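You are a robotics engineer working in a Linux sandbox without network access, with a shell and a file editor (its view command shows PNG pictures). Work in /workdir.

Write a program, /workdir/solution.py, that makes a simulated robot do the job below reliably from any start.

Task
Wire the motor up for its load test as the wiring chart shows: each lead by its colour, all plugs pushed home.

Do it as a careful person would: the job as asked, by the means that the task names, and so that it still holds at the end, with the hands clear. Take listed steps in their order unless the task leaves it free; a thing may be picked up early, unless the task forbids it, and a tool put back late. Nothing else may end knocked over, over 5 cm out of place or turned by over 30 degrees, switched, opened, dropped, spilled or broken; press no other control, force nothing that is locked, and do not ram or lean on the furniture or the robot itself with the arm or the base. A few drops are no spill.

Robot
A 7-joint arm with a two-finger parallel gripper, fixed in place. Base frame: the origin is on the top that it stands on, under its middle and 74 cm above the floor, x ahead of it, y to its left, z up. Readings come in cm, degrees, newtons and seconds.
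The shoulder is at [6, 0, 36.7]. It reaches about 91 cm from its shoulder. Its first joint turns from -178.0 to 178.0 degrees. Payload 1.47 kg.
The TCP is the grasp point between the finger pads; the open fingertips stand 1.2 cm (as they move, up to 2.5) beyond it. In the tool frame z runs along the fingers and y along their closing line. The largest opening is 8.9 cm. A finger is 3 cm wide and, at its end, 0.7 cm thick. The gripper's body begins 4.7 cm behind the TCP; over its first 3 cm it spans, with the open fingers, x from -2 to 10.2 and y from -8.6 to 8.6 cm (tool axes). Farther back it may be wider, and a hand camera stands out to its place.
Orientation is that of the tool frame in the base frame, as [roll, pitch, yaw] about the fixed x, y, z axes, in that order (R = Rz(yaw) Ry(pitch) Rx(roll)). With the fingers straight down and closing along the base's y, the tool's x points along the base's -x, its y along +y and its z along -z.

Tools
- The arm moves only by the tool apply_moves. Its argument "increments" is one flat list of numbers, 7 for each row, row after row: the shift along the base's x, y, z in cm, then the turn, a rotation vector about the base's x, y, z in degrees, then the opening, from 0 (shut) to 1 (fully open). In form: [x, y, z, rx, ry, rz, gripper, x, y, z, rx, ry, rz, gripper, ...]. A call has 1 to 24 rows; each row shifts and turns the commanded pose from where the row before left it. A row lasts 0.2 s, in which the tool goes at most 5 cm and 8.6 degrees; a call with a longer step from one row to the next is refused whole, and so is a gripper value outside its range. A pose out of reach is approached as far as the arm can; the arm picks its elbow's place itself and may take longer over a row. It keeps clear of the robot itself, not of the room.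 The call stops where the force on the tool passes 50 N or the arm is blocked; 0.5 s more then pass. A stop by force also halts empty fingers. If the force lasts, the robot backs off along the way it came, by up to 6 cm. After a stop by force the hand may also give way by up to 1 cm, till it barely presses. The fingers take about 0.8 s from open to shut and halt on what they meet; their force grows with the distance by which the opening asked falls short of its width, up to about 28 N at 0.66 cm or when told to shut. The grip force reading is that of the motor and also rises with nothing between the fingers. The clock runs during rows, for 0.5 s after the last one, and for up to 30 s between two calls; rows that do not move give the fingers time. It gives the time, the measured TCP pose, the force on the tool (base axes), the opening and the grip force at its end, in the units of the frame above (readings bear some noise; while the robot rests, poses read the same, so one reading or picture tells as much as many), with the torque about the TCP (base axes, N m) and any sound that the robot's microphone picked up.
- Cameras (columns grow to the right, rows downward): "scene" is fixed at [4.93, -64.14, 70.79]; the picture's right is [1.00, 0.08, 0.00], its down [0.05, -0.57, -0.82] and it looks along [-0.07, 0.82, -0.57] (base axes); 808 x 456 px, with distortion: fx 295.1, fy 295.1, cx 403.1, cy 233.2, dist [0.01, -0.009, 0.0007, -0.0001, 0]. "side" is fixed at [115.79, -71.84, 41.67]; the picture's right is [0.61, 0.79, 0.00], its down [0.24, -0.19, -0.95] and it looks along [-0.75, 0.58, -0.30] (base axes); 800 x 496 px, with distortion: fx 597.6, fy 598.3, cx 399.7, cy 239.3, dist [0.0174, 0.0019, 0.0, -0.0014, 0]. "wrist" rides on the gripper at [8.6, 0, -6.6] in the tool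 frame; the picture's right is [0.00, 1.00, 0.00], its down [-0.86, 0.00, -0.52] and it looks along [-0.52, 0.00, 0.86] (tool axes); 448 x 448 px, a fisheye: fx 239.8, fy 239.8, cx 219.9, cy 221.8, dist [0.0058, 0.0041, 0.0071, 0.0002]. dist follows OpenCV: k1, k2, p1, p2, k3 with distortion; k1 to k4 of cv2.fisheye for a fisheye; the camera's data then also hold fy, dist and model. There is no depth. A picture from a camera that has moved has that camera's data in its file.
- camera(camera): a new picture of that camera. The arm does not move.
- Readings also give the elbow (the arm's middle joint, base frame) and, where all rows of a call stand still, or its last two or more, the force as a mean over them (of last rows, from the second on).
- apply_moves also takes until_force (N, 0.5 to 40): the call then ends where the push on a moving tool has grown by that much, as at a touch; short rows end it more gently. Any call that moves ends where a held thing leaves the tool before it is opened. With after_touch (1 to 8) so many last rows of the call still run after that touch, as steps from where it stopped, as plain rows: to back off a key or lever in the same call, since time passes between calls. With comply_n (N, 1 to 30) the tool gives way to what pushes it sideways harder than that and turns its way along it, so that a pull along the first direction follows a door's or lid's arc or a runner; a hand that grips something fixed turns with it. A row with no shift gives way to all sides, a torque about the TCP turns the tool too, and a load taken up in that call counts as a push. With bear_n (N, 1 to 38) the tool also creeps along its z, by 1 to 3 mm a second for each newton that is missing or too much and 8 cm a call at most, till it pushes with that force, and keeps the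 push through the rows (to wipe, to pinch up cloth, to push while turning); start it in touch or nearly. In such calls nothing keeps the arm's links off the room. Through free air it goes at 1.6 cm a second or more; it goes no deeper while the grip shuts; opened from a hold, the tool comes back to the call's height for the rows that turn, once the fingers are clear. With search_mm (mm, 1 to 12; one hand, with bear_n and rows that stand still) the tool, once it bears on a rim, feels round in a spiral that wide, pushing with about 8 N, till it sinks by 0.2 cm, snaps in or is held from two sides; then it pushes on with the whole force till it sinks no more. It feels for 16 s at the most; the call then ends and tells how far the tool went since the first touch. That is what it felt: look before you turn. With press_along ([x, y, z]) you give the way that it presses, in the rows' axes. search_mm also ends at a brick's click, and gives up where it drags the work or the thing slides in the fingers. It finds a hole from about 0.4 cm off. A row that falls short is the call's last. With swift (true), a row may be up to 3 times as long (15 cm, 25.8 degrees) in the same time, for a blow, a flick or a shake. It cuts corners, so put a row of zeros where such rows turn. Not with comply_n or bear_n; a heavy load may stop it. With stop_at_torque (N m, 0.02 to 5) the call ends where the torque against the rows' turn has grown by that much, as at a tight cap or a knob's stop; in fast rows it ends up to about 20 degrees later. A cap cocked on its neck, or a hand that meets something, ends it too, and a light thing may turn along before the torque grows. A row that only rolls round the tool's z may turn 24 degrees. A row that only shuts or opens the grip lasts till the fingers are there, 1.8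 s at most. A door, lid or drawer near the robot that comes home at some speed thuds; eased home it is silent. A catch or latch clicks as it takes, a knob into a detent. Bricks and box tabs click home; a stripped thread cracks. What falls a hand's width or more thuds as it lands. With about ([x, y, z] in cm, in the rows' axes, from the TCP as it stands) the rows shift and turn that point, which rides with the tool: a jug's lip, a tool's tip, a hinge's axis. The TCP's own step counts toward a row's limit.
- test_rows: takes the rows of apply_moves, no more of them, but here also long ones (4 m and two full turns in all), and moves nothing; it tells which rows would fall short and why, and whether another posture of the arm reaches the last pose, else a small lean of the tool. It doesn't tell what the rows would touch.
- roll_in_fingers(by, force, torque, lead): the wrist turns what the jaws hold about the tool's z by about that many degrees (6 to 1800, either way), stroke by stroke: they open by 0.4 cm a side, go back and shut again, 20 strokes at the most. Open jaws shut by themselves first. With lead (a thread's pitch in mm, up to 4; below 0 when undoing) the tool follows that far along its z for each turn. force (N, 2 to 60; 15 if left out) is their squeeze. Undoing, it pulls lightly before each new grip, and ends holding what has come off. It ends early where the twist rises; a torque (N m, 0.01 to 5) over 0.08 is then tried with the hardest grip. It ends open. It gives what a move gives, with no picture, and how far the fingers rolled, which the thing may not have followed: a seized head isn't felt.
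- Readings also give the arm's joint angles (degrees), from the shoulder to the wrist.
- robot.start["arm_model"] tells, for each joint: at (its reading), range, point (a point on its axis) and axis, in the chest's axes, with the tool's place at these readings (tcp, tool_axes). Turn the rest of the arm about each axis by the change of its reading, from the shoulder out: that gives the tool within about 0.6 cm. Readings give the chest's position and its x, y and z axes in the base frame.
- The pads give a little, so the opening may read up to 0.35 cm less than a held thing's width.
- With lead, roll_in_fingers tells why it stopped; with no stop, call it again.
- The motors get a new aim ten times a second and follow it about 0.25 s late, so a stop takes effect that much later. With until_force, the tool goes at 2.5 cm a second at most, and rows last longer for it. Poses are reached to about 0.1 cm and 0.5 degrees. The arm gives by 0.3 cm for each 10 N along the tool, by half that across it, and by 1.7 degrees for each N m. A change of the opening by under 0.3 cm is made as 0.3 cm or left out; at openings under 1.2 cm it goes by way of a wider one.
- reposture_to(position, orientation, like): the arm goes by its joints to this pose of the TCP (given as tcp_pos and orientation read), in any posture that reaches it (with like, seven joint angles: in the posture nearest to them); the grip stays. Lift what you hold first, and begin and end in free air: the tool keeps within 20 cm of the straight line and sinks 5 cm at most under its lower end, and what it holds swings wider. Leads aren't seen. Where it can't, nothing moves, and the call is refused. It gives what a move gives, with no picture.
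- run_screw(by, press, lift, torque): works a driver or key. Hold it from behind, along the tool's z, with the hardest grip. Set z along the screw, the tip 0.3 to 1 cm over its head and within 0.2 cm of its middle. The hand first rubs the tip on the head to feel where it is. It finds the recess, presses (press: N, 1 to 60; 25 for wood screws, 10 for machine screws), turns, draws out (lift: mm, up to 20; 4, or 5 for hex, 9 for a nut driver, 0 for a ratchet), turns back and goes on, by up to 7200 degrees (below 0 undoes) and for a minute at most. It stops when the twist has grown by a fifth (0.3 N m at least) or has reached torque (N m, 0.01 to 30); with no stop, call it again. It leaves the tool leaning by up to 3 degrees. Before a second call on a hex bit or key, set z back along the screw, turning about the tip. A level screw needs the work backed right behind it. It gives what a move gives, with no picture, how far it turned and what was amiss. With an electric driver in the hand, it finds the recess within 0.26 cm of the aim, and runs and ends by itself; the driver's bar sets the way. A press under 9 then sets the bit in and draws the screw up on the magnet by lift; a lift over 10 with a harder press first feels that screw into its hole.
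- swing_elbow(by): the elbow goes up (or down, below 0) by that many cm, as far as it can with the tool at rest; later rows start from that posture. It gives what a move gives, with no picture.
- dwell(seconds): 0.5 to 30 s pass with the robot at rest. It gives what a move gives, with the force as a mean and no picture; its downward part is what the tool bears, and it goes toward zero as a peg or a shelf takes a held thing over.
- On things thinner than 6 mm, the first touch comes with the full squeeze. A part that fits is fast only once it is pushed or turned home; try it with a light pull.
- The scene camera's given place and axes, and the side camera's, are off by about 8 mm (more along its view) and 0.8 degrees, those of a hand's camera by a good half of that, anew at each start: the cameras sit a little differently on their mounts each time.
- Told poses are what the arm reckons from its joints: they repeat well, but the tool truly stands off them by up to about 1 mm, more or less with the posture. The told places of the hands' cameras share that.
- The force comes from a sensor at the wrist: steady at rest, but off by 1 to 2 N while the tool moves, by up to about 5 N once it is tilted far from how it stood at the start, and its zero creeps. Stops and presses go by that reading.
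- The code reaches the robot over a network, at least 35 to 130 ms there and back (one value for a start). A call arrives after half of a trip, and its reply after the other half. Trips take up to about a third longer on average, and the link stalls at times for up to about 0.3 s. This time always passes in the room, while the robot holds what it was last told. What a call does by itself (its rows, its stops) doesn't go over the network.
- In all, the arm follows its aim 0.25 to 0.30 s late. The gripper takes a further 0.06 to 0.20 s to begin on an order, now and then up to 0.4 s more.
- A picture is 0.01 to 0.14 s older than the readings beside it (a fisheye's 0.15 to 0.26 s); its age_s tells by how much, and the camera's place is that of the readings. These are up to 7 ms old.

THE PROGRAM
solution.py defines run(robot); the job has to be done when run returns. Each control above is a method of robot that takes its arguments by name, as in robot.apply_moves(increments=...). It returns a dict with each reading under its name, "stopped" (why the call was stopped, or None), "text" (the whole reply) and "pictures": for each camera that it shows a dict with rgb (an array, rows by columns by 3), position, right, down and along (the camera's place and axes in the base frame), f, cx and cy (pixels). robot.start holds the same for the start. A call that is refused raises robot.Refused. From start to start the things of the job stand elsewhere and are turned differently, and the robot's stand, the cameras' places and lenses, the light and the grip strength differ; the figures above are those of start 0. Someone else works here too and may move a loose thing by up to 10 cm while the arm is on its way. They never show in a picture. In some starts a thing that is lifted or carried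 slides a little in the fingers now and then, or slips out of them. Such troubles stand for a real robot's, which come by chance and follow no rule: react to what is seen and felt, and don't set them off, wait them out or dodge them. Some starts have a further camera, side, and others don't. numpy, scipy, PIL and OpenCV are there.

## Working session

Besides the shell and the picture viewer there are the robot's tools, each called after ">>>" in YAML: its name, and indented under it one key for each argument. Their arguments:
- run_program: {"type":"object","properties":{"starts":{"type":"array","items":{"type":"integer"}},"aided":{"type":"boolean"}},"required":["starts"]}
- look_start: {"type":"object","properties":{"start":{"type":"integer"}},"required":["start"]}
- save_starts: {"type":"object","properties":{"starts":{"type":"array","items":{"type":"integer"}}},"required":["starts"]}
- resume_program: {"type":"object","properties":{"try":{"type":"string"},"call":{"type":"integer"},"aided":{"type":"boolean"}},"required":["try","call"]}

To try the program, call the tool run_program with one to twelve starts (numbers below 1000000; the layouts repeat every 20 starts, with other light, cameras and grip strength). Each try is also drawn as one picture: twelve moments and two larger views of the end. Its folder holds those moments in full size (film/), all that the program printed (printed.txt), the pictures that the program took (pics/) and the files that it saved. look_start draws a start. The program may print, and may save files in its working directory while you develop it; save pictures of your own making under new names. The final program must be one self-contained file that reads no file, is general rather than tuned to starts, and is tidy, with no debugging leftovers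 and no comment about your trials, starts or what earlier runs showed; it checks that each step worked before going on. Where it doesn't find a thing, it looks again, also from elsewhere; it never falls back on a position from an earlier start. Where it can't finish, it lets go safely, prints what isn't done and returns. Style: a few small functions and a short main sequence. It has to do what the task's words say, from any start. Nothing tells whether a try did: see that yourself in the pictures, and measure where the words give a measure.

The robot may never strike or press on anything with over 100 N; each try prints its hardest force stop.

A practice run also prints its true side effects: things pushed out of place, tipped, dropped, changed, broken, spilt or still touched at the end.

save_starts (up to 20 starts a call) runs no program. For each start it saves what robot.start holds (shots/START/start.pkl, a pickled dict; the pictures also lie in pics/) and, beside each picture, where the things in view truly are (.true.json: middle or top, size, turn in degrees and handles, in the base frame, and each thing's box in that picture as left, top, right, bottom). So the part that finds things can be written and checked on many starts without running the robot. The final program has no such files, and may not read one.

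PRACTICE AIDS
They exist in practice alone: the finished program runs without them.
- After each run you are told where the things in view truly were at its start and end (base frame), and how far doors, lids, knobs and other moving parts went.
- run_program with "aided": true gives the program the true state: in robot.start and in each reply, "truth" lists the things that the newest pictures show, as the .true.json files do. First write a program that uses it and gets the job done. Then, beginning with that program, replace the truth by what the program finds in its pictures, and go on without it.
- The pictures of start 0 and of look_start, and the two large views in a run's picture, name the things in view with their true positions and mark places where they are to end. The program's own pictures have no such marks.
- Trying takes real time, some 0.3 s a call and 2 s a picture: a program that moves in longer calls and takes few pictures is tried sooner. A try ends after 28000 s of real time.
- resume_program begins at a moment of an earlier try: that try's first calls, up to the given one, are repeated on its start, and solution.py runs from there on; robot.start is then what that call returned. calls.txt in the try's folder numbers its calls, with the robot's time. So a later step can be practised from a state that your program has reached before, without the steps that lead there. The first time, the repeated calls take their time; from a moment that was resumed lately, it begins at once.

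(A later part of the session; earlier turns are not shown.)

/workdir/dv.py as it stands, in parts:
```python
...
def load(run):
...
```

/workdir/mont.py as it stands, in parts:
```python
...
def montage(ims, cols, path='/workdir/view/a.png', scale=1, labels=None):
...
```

View /workdir/view/a.png

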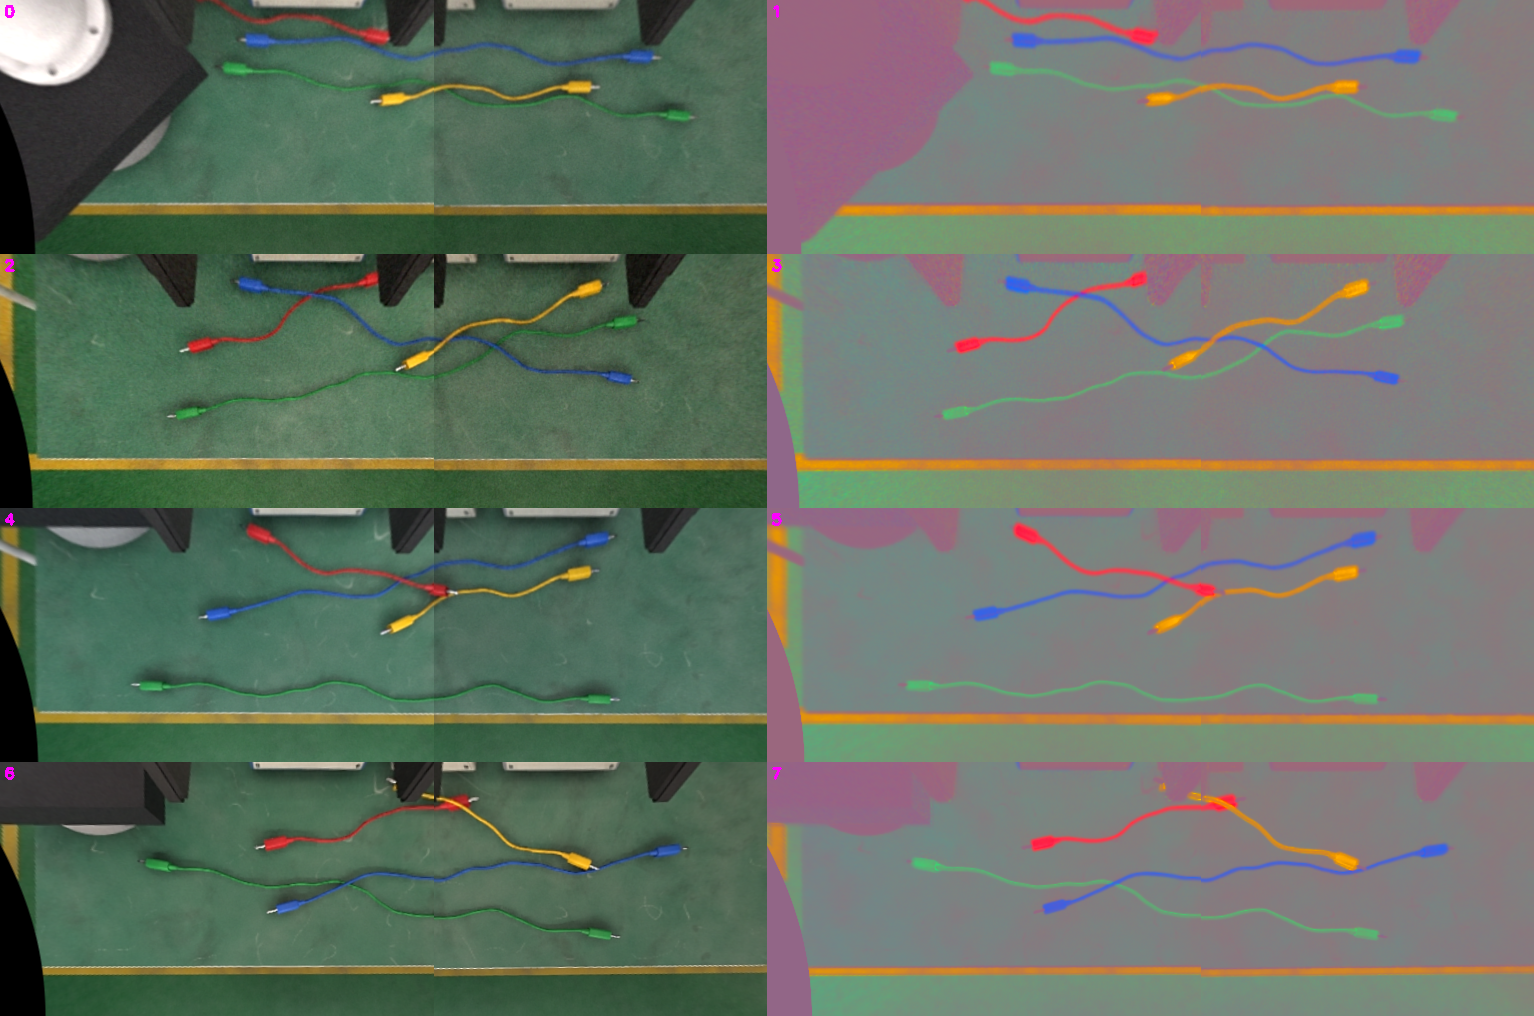

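```bash
cd /workdir && cat parts/p1.py && cat parts/p2.py
```

```text
"""Wires the motor for its load test: finds the sockets, then plugs in each lead as the chart shows."""
from collections import namedtuple
from itertools import product

import cv2
import numpy as np
from scipy import ndimage
from scipy.optimize import least_squares
from scipy.spatial.transform import Rotation

# The wiring chart. Lengths are in cm, angles in degrees, forces in N.
CHART = {
    "red": (("supply", "L"), ("meter", "IN")),
    "yellow": (("meter", "OUT"), ("motor", "L")),
    "blue": (("supply", "N"), ("motor", "N")),
    "green": (("supply", "E"), ("motor", "E")),
}
# The boxes from left to right: sockets (to the right of the panel's middle), width and height.
BOXES = {
    "supply": ({"E": -4.8, "N": 0.0, "L": 4.8}, 16.0, 15.2),
    "meter": ({"IN": -3.2, "OUT": 3.2}, 13.2, 13.2),
    "motor": ({"L": -4.8, "N": 0.0, "E": 4.8}, 16.0, 10.5),
}
SOCKET_Z = 4.2
PLUG_WIDTH, PLUG_BODY, PLUG_PIN, PLUG_SLEEVE = 1.3, 3.2, 1.6, 1.0

SHOULDER = np.array([6.0, 0.0, 36.7])
UP = np.array([0.0, 0.0, 1.0])
FULL_GAP = 8.9
FINGER_TIP, FINGER_HALF = 2.5, 1.5
TILT = 17.0  # the fingers lean towards the pin, which keeps the hand off the panels
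TRAVEL_Z = 20.0
# Places from which to look for the boxes: bearing and distance from the shoulder, and the camera's yaw.
LOOKOUTS = ((-58, 42, 60), (-38, 52, 85), (-68, 55, 45), (-20, 50, 95), (-85, 42, 10), (15, 45, 130), (50, 45, 160))


class Trouble(Exception):
    """A step did not work."""


def heading(degrees):
    angle = np.radians(degrees)
    return np.stack([np.cos(angle), np.sin(angle), 0 * angle], -1)


def bearing(vector):
    return np.degrees(np.arctan2(vector[..., 1], vector[..., 0]))


def wrap(degrees):
    return (degrees + 180) % 360 - 180


def at_height(point, z):
    return np.array([point[0], point[1], z])


def level_axes(yaw):
    """Columns: ahead, left and up."""
    return Rotation.from_euler("z", yaw, degrees=True).as_matrix()


def tool_axes(yaw, tilt=0.0, roll=0.0):
    """Fingers down, the camera behind them and looking along yaw."""
    return Rotation.from_euler("ZXY", [yaw, roll, -tilt], degrees=True).as_matrix() * [-1, 1, -1]


class Picture:
    """A picture of the wrist camera; mount corrects the camera's told place (shift, rotation vector)."""

    def __init__(self, data, mount):
        self.data, self.rgb = data, data["rgb"].astype(np.float32)
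        self.grey = self.rgb.mean(2)
        self.told = Rotation.from_matrix(np.column_stack([data["right"], data["down"], data["along"]])).as_matrix()
        self.centre, self.focus = np.array([data["cx"], data["cy"]]), np.array([data["f"], data["fy"]])
        self.angles = np.linspace(0, 2, 2000)
        self.radii = self.angles * np.polyval([*data["dist"][::-1], 1], self.angles ** 2)
        self.remount(mount)

    def remount(self, mount):
        self.position = self.data["position"] + self.told @ mount[:3]
        self.axes = self.told @ Rotation.from_rotvec(mount[3:]).as_matrix()

    def project(self, points):
        local = (points - self.position) @ self.axes
        off = np.hypot(local[..., 0], local[..., 1]) + 1e-9
        radius = np.interp(np.arctan2(off, local[..., 2]), self.angles, self.radii)
        return self.centre + self.focus * local[..., :2] * (radius / off)[..., None]

    def rays(self, pixels):
        flat = (pixels - self.centre) / self.focus
        radius = np.linalg.norm(flat, axis=-1, keepdims=True) + 1e-9
        angle = np.interp(radius, self.radii, self.angles)
        return np.concatenate([flat / radius * np.sin(angle), np.cos(angle)], -1) @ self.axes.T

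    def on_level(self, pixels, z):
        rays = self.rays(pixels)
        return self.position + rays * (z - self.position[2]) / np.minimum(rays[..., 2:], -1e-3)

    def sample(self, image, points):
        """The values of an image of this picture's size at these points; 0 outside."""
        pixels = self.project(points).astype(np.float32)
        rows = pixels.reshape(-1, points.shape[-2], 2)
        values = cv2.remap(image, rows, None, cv2.INTER_LINEAR)
        return values.reshape(points.shape[:-1] + image.shape[2:])


class Arm:
    """Moves the robot and keeps its newest readings."""

    def __init__(self, robot):
        self.robot, self.mount, self.grip, self.heard = robot, np.zeros(6), 1.0, ""
        self.note(robot.start)

    def note(self, reply):
        self.reply, self.position, self.gap = reply, np.array(reply["tcp_pos"]), reply["finger_gap"]
        self.axes = Rotation.from_euler("xyz", reply["orientation"], degrees=True).as_matrix()
        self.heard += str(reply.get("heard", ""))

    def look(self):
        return Picture(self.robot.camera(camera="wrist")["pictures"]["wrist"], self.mount)

    def rows(self, steps, hold=0, **options):
        """Runs steps of (shift, turn); tells whether a touch that was asked for ended them."""
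        steps = [*steps] + [np.zeros(6)] * hold
        for first in range(0, len(steps), 24):
            flat = [float(v) for step in steps[first:first + 24] for v in (*step, self.grip)]
            self.note(self.robot.apply_moves(increments=flat, **options))
            if self.reply["stopped"]:
                if options and "as was asked" in self.reply["stopped"]:
                    return True
                raise Trouble("the arm was stopped: " + self.reply["stopped"])
        return False

    def shift(self, by, stride=4.0, **options):
        count = int(np.linalg.norm(by) / stride) + 1
        return self.rows([np.r_[by, 0, 0, 0] / count] * count, **options)

    def set_gap(self, gap):
        self.grip = gap / FULL_GAP
        self.rows([], hold=3)

    def go(self, position, axes, stride=4.0, **options):
        """Goes round the shoulder to the pose, turning the way that the last joint allows."""
        def polar(point, frame):
            yaw, roll, pitch = Rotation.from_matrix(frame * [-1, 1, -1]).as_euler("ZXY", degrees=True)
            out = point - SHOULDER
            return np.array([np.hypot(*out[:2]), bearing(out), point[2], (yaw - bearing(out)) % 360, -pitch, roll])

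        start, end = polar(self.position, self.axes), polar(position, axes)
        start[3] += 360 * round((180 - self.reply["joint angles"][6] - start[3]) / 360)
        for count in range(1, 200):
            way = np.linspace(start, end, count + 1)
            points = [at_height(SHOULDER + r * heading(turn), z) for r, turn, z, *_ in way]
            frames = Rotation.from_matrix([tool_axes(w[1] + w[3], w[4], w[5]) for w in way])
            shifts, turns = np.diff(points, axis=0), (frames[1:] * frames[:-1].inv()).as_rotvec(degrees=True)
            if (np.linalg.norm(shifts, axis=1).max() <= stride and np.linalg.norm(turns, axis=1).max() <= 8
                    and abs(end[3] - start[3]) <= 20 * count):
                return self.rows(np.hstack([shifts, turns]), **options)

    def travel(self, position, axes, height=TRAVEL_Z):
        """Goes to the pose by way of a safe height."""
        if self.position[2] < height - 0.5:
            self.shift(UP * (height - self.position[2]))
        self.go(at_height(position, max(height, position[2])), axes)
        if position[2] < height:
            self.go(position, axes)


class Panel:
    """The front of a box: its middle on the bench, and the yaw in which plugs go in."""

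    def __init__(self, name, x, y, yaw):
        self.sockets, self.width, self.height = BOXES[name]
        self.middle, self.yaw, self.axes = np.array([x, y, 0.0]), yaw, level_axes(yaw)

    def point(self, right, z, out=0.0):
        return self.middle + np.stack(np.broadcast_arrays(-out, -right, z), -1) @ self.axes.T

    def socket(self, label):
        return self.point(self.sockets[label], SOCKET_Z)


def panel_guesses(picture, name):
    """Rows of score, x, y, yaw: dark spots spaced as the box's sockets, on a light face over a darker bench."""
    grey = cv2.GaussianBlur(picture.grey, (0, 0), 0.8)
    depth = cv2.morphologyEx(grey, cv2.MORPH_BLACKHAT, np.ones((11, 11))) / (grey + 30)
    depth = cv2.GaussianBlur(depth, (0, 0), 1.2)
    peaks = np.argwhere((depth == ndimage.maximum_filter(depth, 3)) & (depth > 0.08))
    spots = picture.on_level(peaks[:, ::-1], SOCKET_Z)
    spots = spots[np.linalg.norm(spots - picture.position, axis=1) < 75]
    if not len(spots):
        return np.zeros((0, 4))
    rights = np.array(list(BOXES[name][0].values()))
    dark = [(0, -r - d, 0) for r in rights for d in (-0.4, 0, 0.4)]
    light = [(0, -r - d, z) for r in rights for d, z in ((-1.9, 0), (1.9, 0), (-1.9, 2), (1.9, 2), (0, -1.9))]
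    bench = [(out, -r, -SOCKET_Z) for r in rights for out in (0, -1.5, -3)]
    guesses = []
    for yaw in range(0, 360, 3):
        axes = level_axes(yaw)
        middles = spots + axes[:, 1] * rights[0]
        darks, lights, benches = (picture.sample(grey, middles[:, None] + np.array(points) @ axes.T)
                                  for points in (dark, light, bench))
        darkest = darks.reshape(len(spots), -1, 3).mean(2).max(1)
        score = (lights.min(1) - np.maximum(darkest, np.median(benches, 1))) / (lights.mean(1) + 30)
        facing = (middles - picture.position) @ axes[:, 0] > 8
        guesses.append(np.column_stack([score, middles[:, :2], 0 * score + yaw])[facing & (score > 0.05)])
    return np.vstack(guesses)


def pick_panels(pictures):
    """The best three guesses that stand in a row as the boxes do, or None."""
    triples, pairs = (np.vstack([panel_guesses(p, name) for p in pictures]) for name in ("supply", "meter"))
    triples = triples[np.argsort(-triples[:, 0])[:150]]
    best, found = 0, None
    for supply, motor in product(triples, triples):
        along = motor[1:3] - supply[1:3]
        yaw = bearing(along) + 90
        if not 32 < np.linalg.norm(along) < 46 or max(abs(wrap(supply[3] - yaw)), abs(wrap(motor[3] - yaw))) > 25:
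            continue
        between = np.linalg.norm(pairs[:, 1:3] - supply[1:3] - along / 2, axis=1) < 6
        meters = pairs[between & (abs(wrap(pairs[:, 3] - yaw)) < 25)]
        if len(meters) and supply[0] + motor[0] + meters[:, 0].max() > best:
            meter = meters[meters[:, 0].argmax()]
            best, found = supply[0] + motor[0] + meter[0], (supply, meter, motor)
    return found and {name: Panel(name, *guess[1:]) for name, guess in zip(BOXES, found)}


def find_ring(picture, panel, label, reach):
    """The pixel of a socket's middle, sought within reach of where it should be; None if it isn't plain."""
    cell = 0.04
    small, large = np.arange(-28, 29) * cell, np.arange(-28 - int(reach / cell), 29 + int(reach / cell)) * cell
    radius = np.hypot(*np.meshgrid(small, small))
    ring = ((radius > 0.87) | ((radius > 0.21) & (radius < 0.52))).astype(np.float32)
    right, z = np.meshgrid(panel.sockets[label] + large, SOCKET_Z + large)
    match = cv2.matchTemplate(picture.sample(picture.grey, panel.point(right, z)),
                              cv2.GaussianBlur(ring, (0, 0), 1.5), cv2.TM_CCOEFF_NORMED)
    row, column = np.unravel_index(match.argmax(), match.shape)
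    if match.max() < 0.75 or not (0 < row < len(match) - 1 and 0 < column < len(match) - 1):
        return None
    fine = [cell * (a - c) / (2 * (a - 2 * b + c))
            for a, b, c in (match[row, column - 1:column + 2], match[row - 1:row + 2, column])]
    return picture.project(panel.point(right[0, column + 28] + fine[0], z[row + 28, 0] + fine[1]))


def fit_panels(panels, pictures, mount, reach):
    """Fits the panels and the camera's mount to the sockets in the pictures; also tells which were seen."""
    seen = [(picture, name, label, find_ring(picture, panel, label, reach))
            for picture in pictures for name, panel in panels.items() for label in panel.sockets
            if np.linalg.norm(panel.socket(label) - picture.position) < 36]
    seen = [sight for sight in seen if sight[3] is not None]
    guess = np.r_[mount, np.ravel([[*panel.middle[:2], panel.yaw] for panel in panels.values()])]

    def unpack(values):
        for picture in pictures:
            picture.remount(values[:6])
        return {name: Panel(name, *place) for name, place in zip(panels, values[6:].reshape(-1, 3))}

    def errors(values):
        fitted = unpack(values)
        misses = [picture.project(fitted[name].socket(label)) - pixel for picture, name, label, pixel in seen]
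        return np.concatenate([*misses, values[:3], values[3:6] * 50, (values - guess)[6:] * 0.01,
                               wrap(np.diff(values[8::3])) * 0.5])

    values = least_squares(errors, guess, loss="soft_l1", f_scale=0.5, x_scale="jac").x
    good = np.linalg.norm(errors(values)[:2 * len(seen)].reshape(-1, 2), axis=1) < 1.5
    return unpack(values), values[:6], [sight[1:3] for sight, ok in zip(seen, good) if ok]


def find_panels(arm):
    """Looks round from high up for the boxes, then measures them from close by."""
    pictures = []
    for turn, radius, yaw in LOOKOUTS:
        arm.travel(at_height(SHOULDER + radius * heading(turn), 40), tool_axes(yaw, 10), 40)
        pictures.append(arm.look())
        panels = pick_panels(pictures)
        if panels:
            break
    else:
        raise Trouble("the three boxes were not found")
    pictures = []
    for views in (((0, 12, 14, 10, 0), (-25, 9, 9, 25, 0), (30, 13, 12, 0, 15)), ((0, 14, 11, 17, 0), (15, 10, 16, 0, 0))):
        for panel in panels.values():
            for turn, out, z, tilt, roll in views:
                place = panel.point(-out * np.tan(np.radians(turn)) * 0.8, z, out)
                arm.travel(place, tool_axes(panel.yaw - turn, tilt, roll), min(arm.position[2], TRAVEL_Z))
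                pictures.append(arm.look())
        for reach in (2.2, 0.6):
            panels, arm.mount, seen = fit_panels(panels, pictures, arm.mount, reach)
        if all(seen.count((name, label)) >= 2 for name in panels for label in panels[name].sockets):
            return panels
    raise Trouble("the sockets were not seen clearly")
```

```bash
cd /workdir && cat parts/dev.py && cat parts/probe1.py && cat dv.py && cat mont.py && ls runs && ls
```

```text
import pickle, time
_run = run
LOG = []
class _Spy:
    def __init__(s, robot):
        s._r, s.start, s.Refused, s.n = robot, robot.start, robot.Refused, 0
    def __getattr__(s, name):
        def call(**k):
            r = getattr(s._r, name)(**k)
            s.n += 1
            LOG.append((s.n, name, k, r))
            return r
        return call
def run(robot):
    global SPY
    SPY = _Spy(robot)
    t = time.process_time()
    try:
        _run(SPY)
    finally:
        pickle.dump((LOG, KEEP), open('log.pkl', 'wb'))
        open('dbg.txt', 'w').write('\n'.join(DBG) + f'\ncpu {time.process_time() - t:.0f}\n')
KEEP = {}
DBG = []
def dbg(*a):
    DBG.append(f'[{SPY.n}] ' + ' '.join(str(np.round(x, 2).tolist()) if isinstance(x, (np.ndarray, float, np.floating)) else str(x) for x in a))
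def run(robot):
    arm = Arm(robot)
    arm.shift(UP * (48 - arm.position[2]))
    euler = Rotation.from_matrix(tool_axes(60, 10)).as_euler("xyz", degrees=True)
    arm.note(robot.reposture_to(position=[28, -35.6, 46], orientation=euler.tolist(), like=[-60, 0, 0, 105, 0, 85, 60]))
    panels = find_panels(arm)
    pics=[Picture(r['pictures']['wrist'],arm.mount) for n,name,k,r in LOG if name=='camera']
    dbg(len(pics), arm.mount[:3], np.degrees(arm.mount[3:]), *[np.r_[p.middle[:2],p.yaw] for p in panels.values()])
    KEEP['mount']=arm.mount; KEEP['panels']={n:[*p.middle[:2],p.yaw] for n,p in panels.items()}; KEEP['n']=len(pics)
    for name in ('motor','supply'):
        p=panels[name]
        arm.travel(p.point(-3,22,16), tool_axes(p.yaw,-10)); arm.look()
    T=[t['centre'] for n,name,k,r in LOG if name=='camera' for t in r.get('truth',[]) if 'plug' in t['name']]
    T=np.unique(np.array(T),axis=0)
    for c in T:
        rad=np.hypot(*(c-SHOULDER)[:2]); b=bearing(c-SHOULDER)
        pos=SHOULDER+np.clip(rad,26,68)*heading(b)
        p=panels['meter']; out=-(pos-p.middle)@p.axes[:,0]
        pos=pos-p.axes[:,0]*max(0,8-out)
        arm.travel(at_height(pos,14), tool_axes(p.yaw,-15),16); arm.look()
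import pickle,time,glob,os
for f in ('p1','p2','p3','p4'):
    if os.path.exists(f'/workdir/parts/{f}.py'): exec(compile(open(f'/workdir/parts/{f}.py').read(),f,'exec'))
from mont import *
def dbg(*a): pass
def load(run):
    LOG,KEEP=pickle.load(open(f'/workdir/runs/{run}/log.pkl','rb'))
    panels={n:Panel(n,*v) for n,v in KEEP['panels'].items()} if 'panels' in KEEP else None
    pics=[]
    for n,name,k,r in LOG:
        if name=='camera' and 'wrist' in r['pictures']:
            p=Picture(r['pictures']['wrist'],KEEP.get('mount',np.zeros(6))); p.n=n; p.truth=r.get('truth'); p.last=last; pics.append(p)
        elif 'tcp_pos' in r: last=r
    return LOG,KEEP,panels,pics
import numpy as np, cv2
def montage(ims, cols, path='/workdir/view/a.png', scale=1, labels=None):
    h=max(i.shape[0] for i in ims); w=max(i.shape[1] for i in ims)
    out=[]
    for k,i in enumerate(ims):
        if i.ndim==2: i=np.dstack([i]*3)
        i=cv2.copyMakeBorder(np.ascontiguousarray(i).astype(np.uint8),0,h-i.shape[0],0,w-i.shape[1],0)
        if scale!=1: i=cv2.resize(i,None,fx=scale,fy=scale,interpolation=cv2.INTER_CUBIC if scale>1 else cv2.INTER_AREA)
        cv2.putText(i,str(labels[k] if labels else k),(4,16),0,0.5,(255,0,255),2 if not labels else 1)
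        out.append(i)
    while len(out)%cols: out.append(np.zeros_like(out[0]))
    cv2.imwrite(path,np.vstack([np.hstack(out[i:i+cols]) for i in range(0,len(out),cols)])[:,:,::-1])
002_start0
003_start0
004_start0
005_start0
006_start0
007_start0
008_start0
009_start1
009_start10
009_start12
009_start14
009_start17
009_start2
009_start3
009_start5
009_start7
009_start8
010_start0
010_start10
010_start13
010_start16
010_start19
010_start2
010_start8
cal0.pkl
dv.py
geo.py
head.py
mont.py
parts
pics
runs
shots
solution.py
start0
t1.py
t2.py
t3.py
t4.py
view
```

View /workdir/start0/pics/000_scene.png

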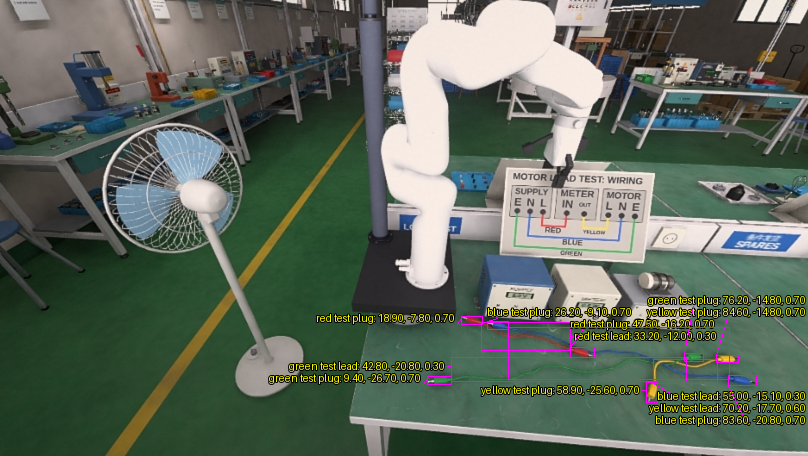

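```bash
cd /workdir && cat > t5.py <<'E'
import json,glob,pickle,numpy as np
for s in range(20):
    P={}
    for f in glob.glob(f'shots/{s}/pics/*.true.json')+glob.glob(f'shots/{s}/*.true.json'):
        d=json.load(open(f))
        if s==0 and not P: print(type(d), (d if isinstance(d,list) else list(d.items()))[:3])
        for t in (d if isinstance(d,list) else d.get('things',[])):
            P[t['name']]=t
    if s==0: print(list(P))
    print(s,' | '.join(f"{k.replace(' plug','').replace(' lead','')}:{v.get('centre',v.get('top'))[0]:.0f},{v.get('centre',v.get('top'))[1]:.0f}" for k,v in sorted(P.items()) if 'plug' in k))
E
python t5.py
```

```text
<class 'dict'> [('time_s', 0.0), ('things', [{'name': 'red test lead', 'centre': [33.2, -12.0, 0.3], 'corners': [[21.8, -8.7, 0.7], [21.8, -8.7, 0.7], [44.6, -15.3, 0.7], [44.6, -15.3, 0.7]], 'top_z': 0.7}, {'name': 'red test plug', 'centre': [18.9, -7.8, 0.7], 'size': [1.3, 1.3, 4.8], 'yaw': 175.0, 'tilt': 90, 'foot_top_z': [0.0, 1.3]}, {'name': 'red test plug', 'centre': [47.5, -16.2, 0.7], 'size': [1.3, 1.3, 4.8], 'yaw': 125.0, 'tilt': 90, 'foot_top_z': [0.0, 1.3], 'box': [44, 167, 53, 182]}, {'name': 'yellow test lead', 'centre': [70.2, -17.7, 0.6], 'corners': [[81.6, -15.2, 0.7], [60.8, -23.3, 0.9], [60.8, -23.3, 0.9], [81.6, -15.2, 0.7]], 'top_z': 1.0, 'box': [45, 236, 91, 291]}, {'name': 'yellow test plug', 'centre': [58.9, -25.6, 0.7], 'size': [1.3, 1.3, 4.8], 'yaw': 51.0, 'tilt': 87, 'foot_top_z': [-0.1, 1.5], 'box': [29, 222, 46, 237]}, {'name': 'yellow test plug', 'centre': [84.6, -14.8, 0.7], 'size': [1.3, 1.3, 4.8], 'yaw': 157.0, 'tilt': 90, 'foot_top_z': [0.0, 1.3]}, {'name': 'blue test lead', 'centre': [55.0, -15.1, 0.3], 'corners': [[29.1, -9.7, 0.7], [29.1, -9.7, 0.7], [80.7, -20.2, 0.7], [80.7, -20.2, 0.7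]], 'top_z': 0.7, 'box': [56, 156, 80, 292]}, {'name': 'blue test plug', 'centre': [26.2, -9.1, 0.7], 'size': [1.3, 1.3, 4.8], 'yaw': 139.0, 'tilt': 90, 'foot_top_z': [0.0, 1.3]}, {'name': 'blue test plug', 'centre': [83.6, -20.8, 0.7], 'size': [1.3, 1.3, 4.8], 'yaw': -159.0, 'tilt': 90, 'foot_top_z': [0.0, 1.3], 'box': [77, 291, 86, 304]}, {'name': 'green test lead', 'centre': [42.8, -20.8, 0.3], 'corners': [[73.3, -15.5, 0.9], [12.4, -26.1, 0.7], [12.4, -26.1, 0.7], [73.3, -15.5, 0.9]], 'top_z': 0.9, 'box': [-49, -17, 125, 275]}, {'name': 'green test plug', 'centre': [9.4, -26.7, 0.7], 'size': [1.3, 1.3, 4.8], 'yaw': -155.0, 'tilt': 90, 'foot_top_z': [0.0, 1.3], 'box': [-23, 5, 6, 41]}, {'name': 'green test plug', 'centre': [76.2, -14.8, 0.7], 'size': [1.3, 1.3, 4.8], 'yaw': 14.0, 'tilt': 87, 'foot_top_z': [-0.1, 1.5]}])]
['red test lead', 'red test plug', 'yellow test lead', 'yellow test plug', 'blue test lead', 'blue test plug', 'green test lead', 'green test plug']
0 blue test:84,-21 | green test:76,-15 | red test:48,-16 | yellow test:85,-15
1 blue test:83,-25 | green test:82,-14 | red test:52,-11 | yellow test:70,-15
2 blue test:62,-53 | green test:60,-63 | red test:36,-23 | yellow test:53,-50
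3 blue test:50,-57 | green test:60,-64 | red test:32,-25 | yellow test:58,-50
4 blue test:76,-16 | green test:72,-34 | red test:47,-19 | yellow test:84,-21
5 blue test:82,-31 | green test:74,-26 | red test:52,-28 | yellow test:83,-10
6 blue test:86,-19 | green test:74,-11 | red test:46,-8 | yellow test:84,-12
7 blue test:84,-13 | green test:74,-22 | red test:56,0 | yellow test:76,-3
8 blue test:79,-13 | green test:76,-21 | red test:55,-8 | yellow test:79,-8
9 blue test:81,-18 | green test:88,-15 | red test:56,-5 | yellow test:76,-7
10 blue test:78,-29 | green test:79,-20 | red test:42,-14 | yellow test:74,-15
11 blue test:87,-22 | green test:75,-16 | red test:47,-17 | yellow test:87,-7
12 blue test:67,-12 | green test:75,-21 | red test:55,2 | yellow test:87,-0
13 blue test:75,-10 | green test:75,-33 | red test:52,-18 | yellow test:72,-15
14 blue test:77,-25 | green test:80,-35 | red test:40,-24 | yellow test:82,-14
15 blue test:78,-15 | green test:77,-26 | red test:45,-13 | yellow test:88,-7
16 blue test:70,-29 | green test:70,-19 | red test:37,-16 | yellow test:76,-17
17 blue test:72,-10 | green test:77,-32 | red test:44,-8 | yellow test:70,-15
18 blue test:76,-9 | green test:84,-24 | red test:46,-9 | yellow test:89,-4
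19 blue test:86,-13 | green test:75,-26 | red test:55,-6 | yellow test:72,-15
```

```bash
cd /workdir && cat > t5.py <<'E'
import json,glob,pickle,numpy as np,cv2
from mont import *
COL={'red':(255,0,0),'yellow':(220,200,0),'blue':(0,80,255),'green':(0,170,0)}
ims=[]
ALL={}
for s in range(20):
    P=[]
    for f in glob.glob(f'shots/{s}/pics/*.true.json')+glob.glob(f'shots/{s}/*.true.json'):
        d=json.load(open(f))
        for t in d['things']:
            t.pop('box',None)
            if t not in P: P.append(t)
    ALL[s]=P
    im=np.full((int(85*4.5),int(105*4.5),3),255,np.uint8)
    def px(p): return (int((p[0]+5)*4.5),int((15-p[1])*4.5))
    cv2.circle(im,px((6,0)),int(77*4.5-6*4.5),(180,180,180),1)
    cv2.circle(im,px((6,0)),int(25*4.5),(180,180,180),1)
    cv2.rectangle(im,px((-14,23)),px((14,-13.5)),(0,0,0),1)
    for t in P:
        c=COL.get(t['name'].split()[0])
        if 'plug' in t['name']:
            cv2.circle(im,px(t['centre']),5,c,-1)
        elif 'lead' in t['name']:
            pts=t['corners']
            a=np.array(pts); 
            i,j=np.unravel_index(np.linalg.norm(a[:,None]-a[None],axis=2).argmax(),(4,4))
            cv2.line(im,px(a[i]),px(t['centre']),c,1); cv2.line(im,px(a[j]),px(t['centre']),c,1)
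        else:
            if s==0: print(t)
    ims.append(im)
pickle.dump(ALL,open('all.pkl','wb'))
montage(ims,4,scale=0.85)
E
python t5.py
```

```text
(no output)
```

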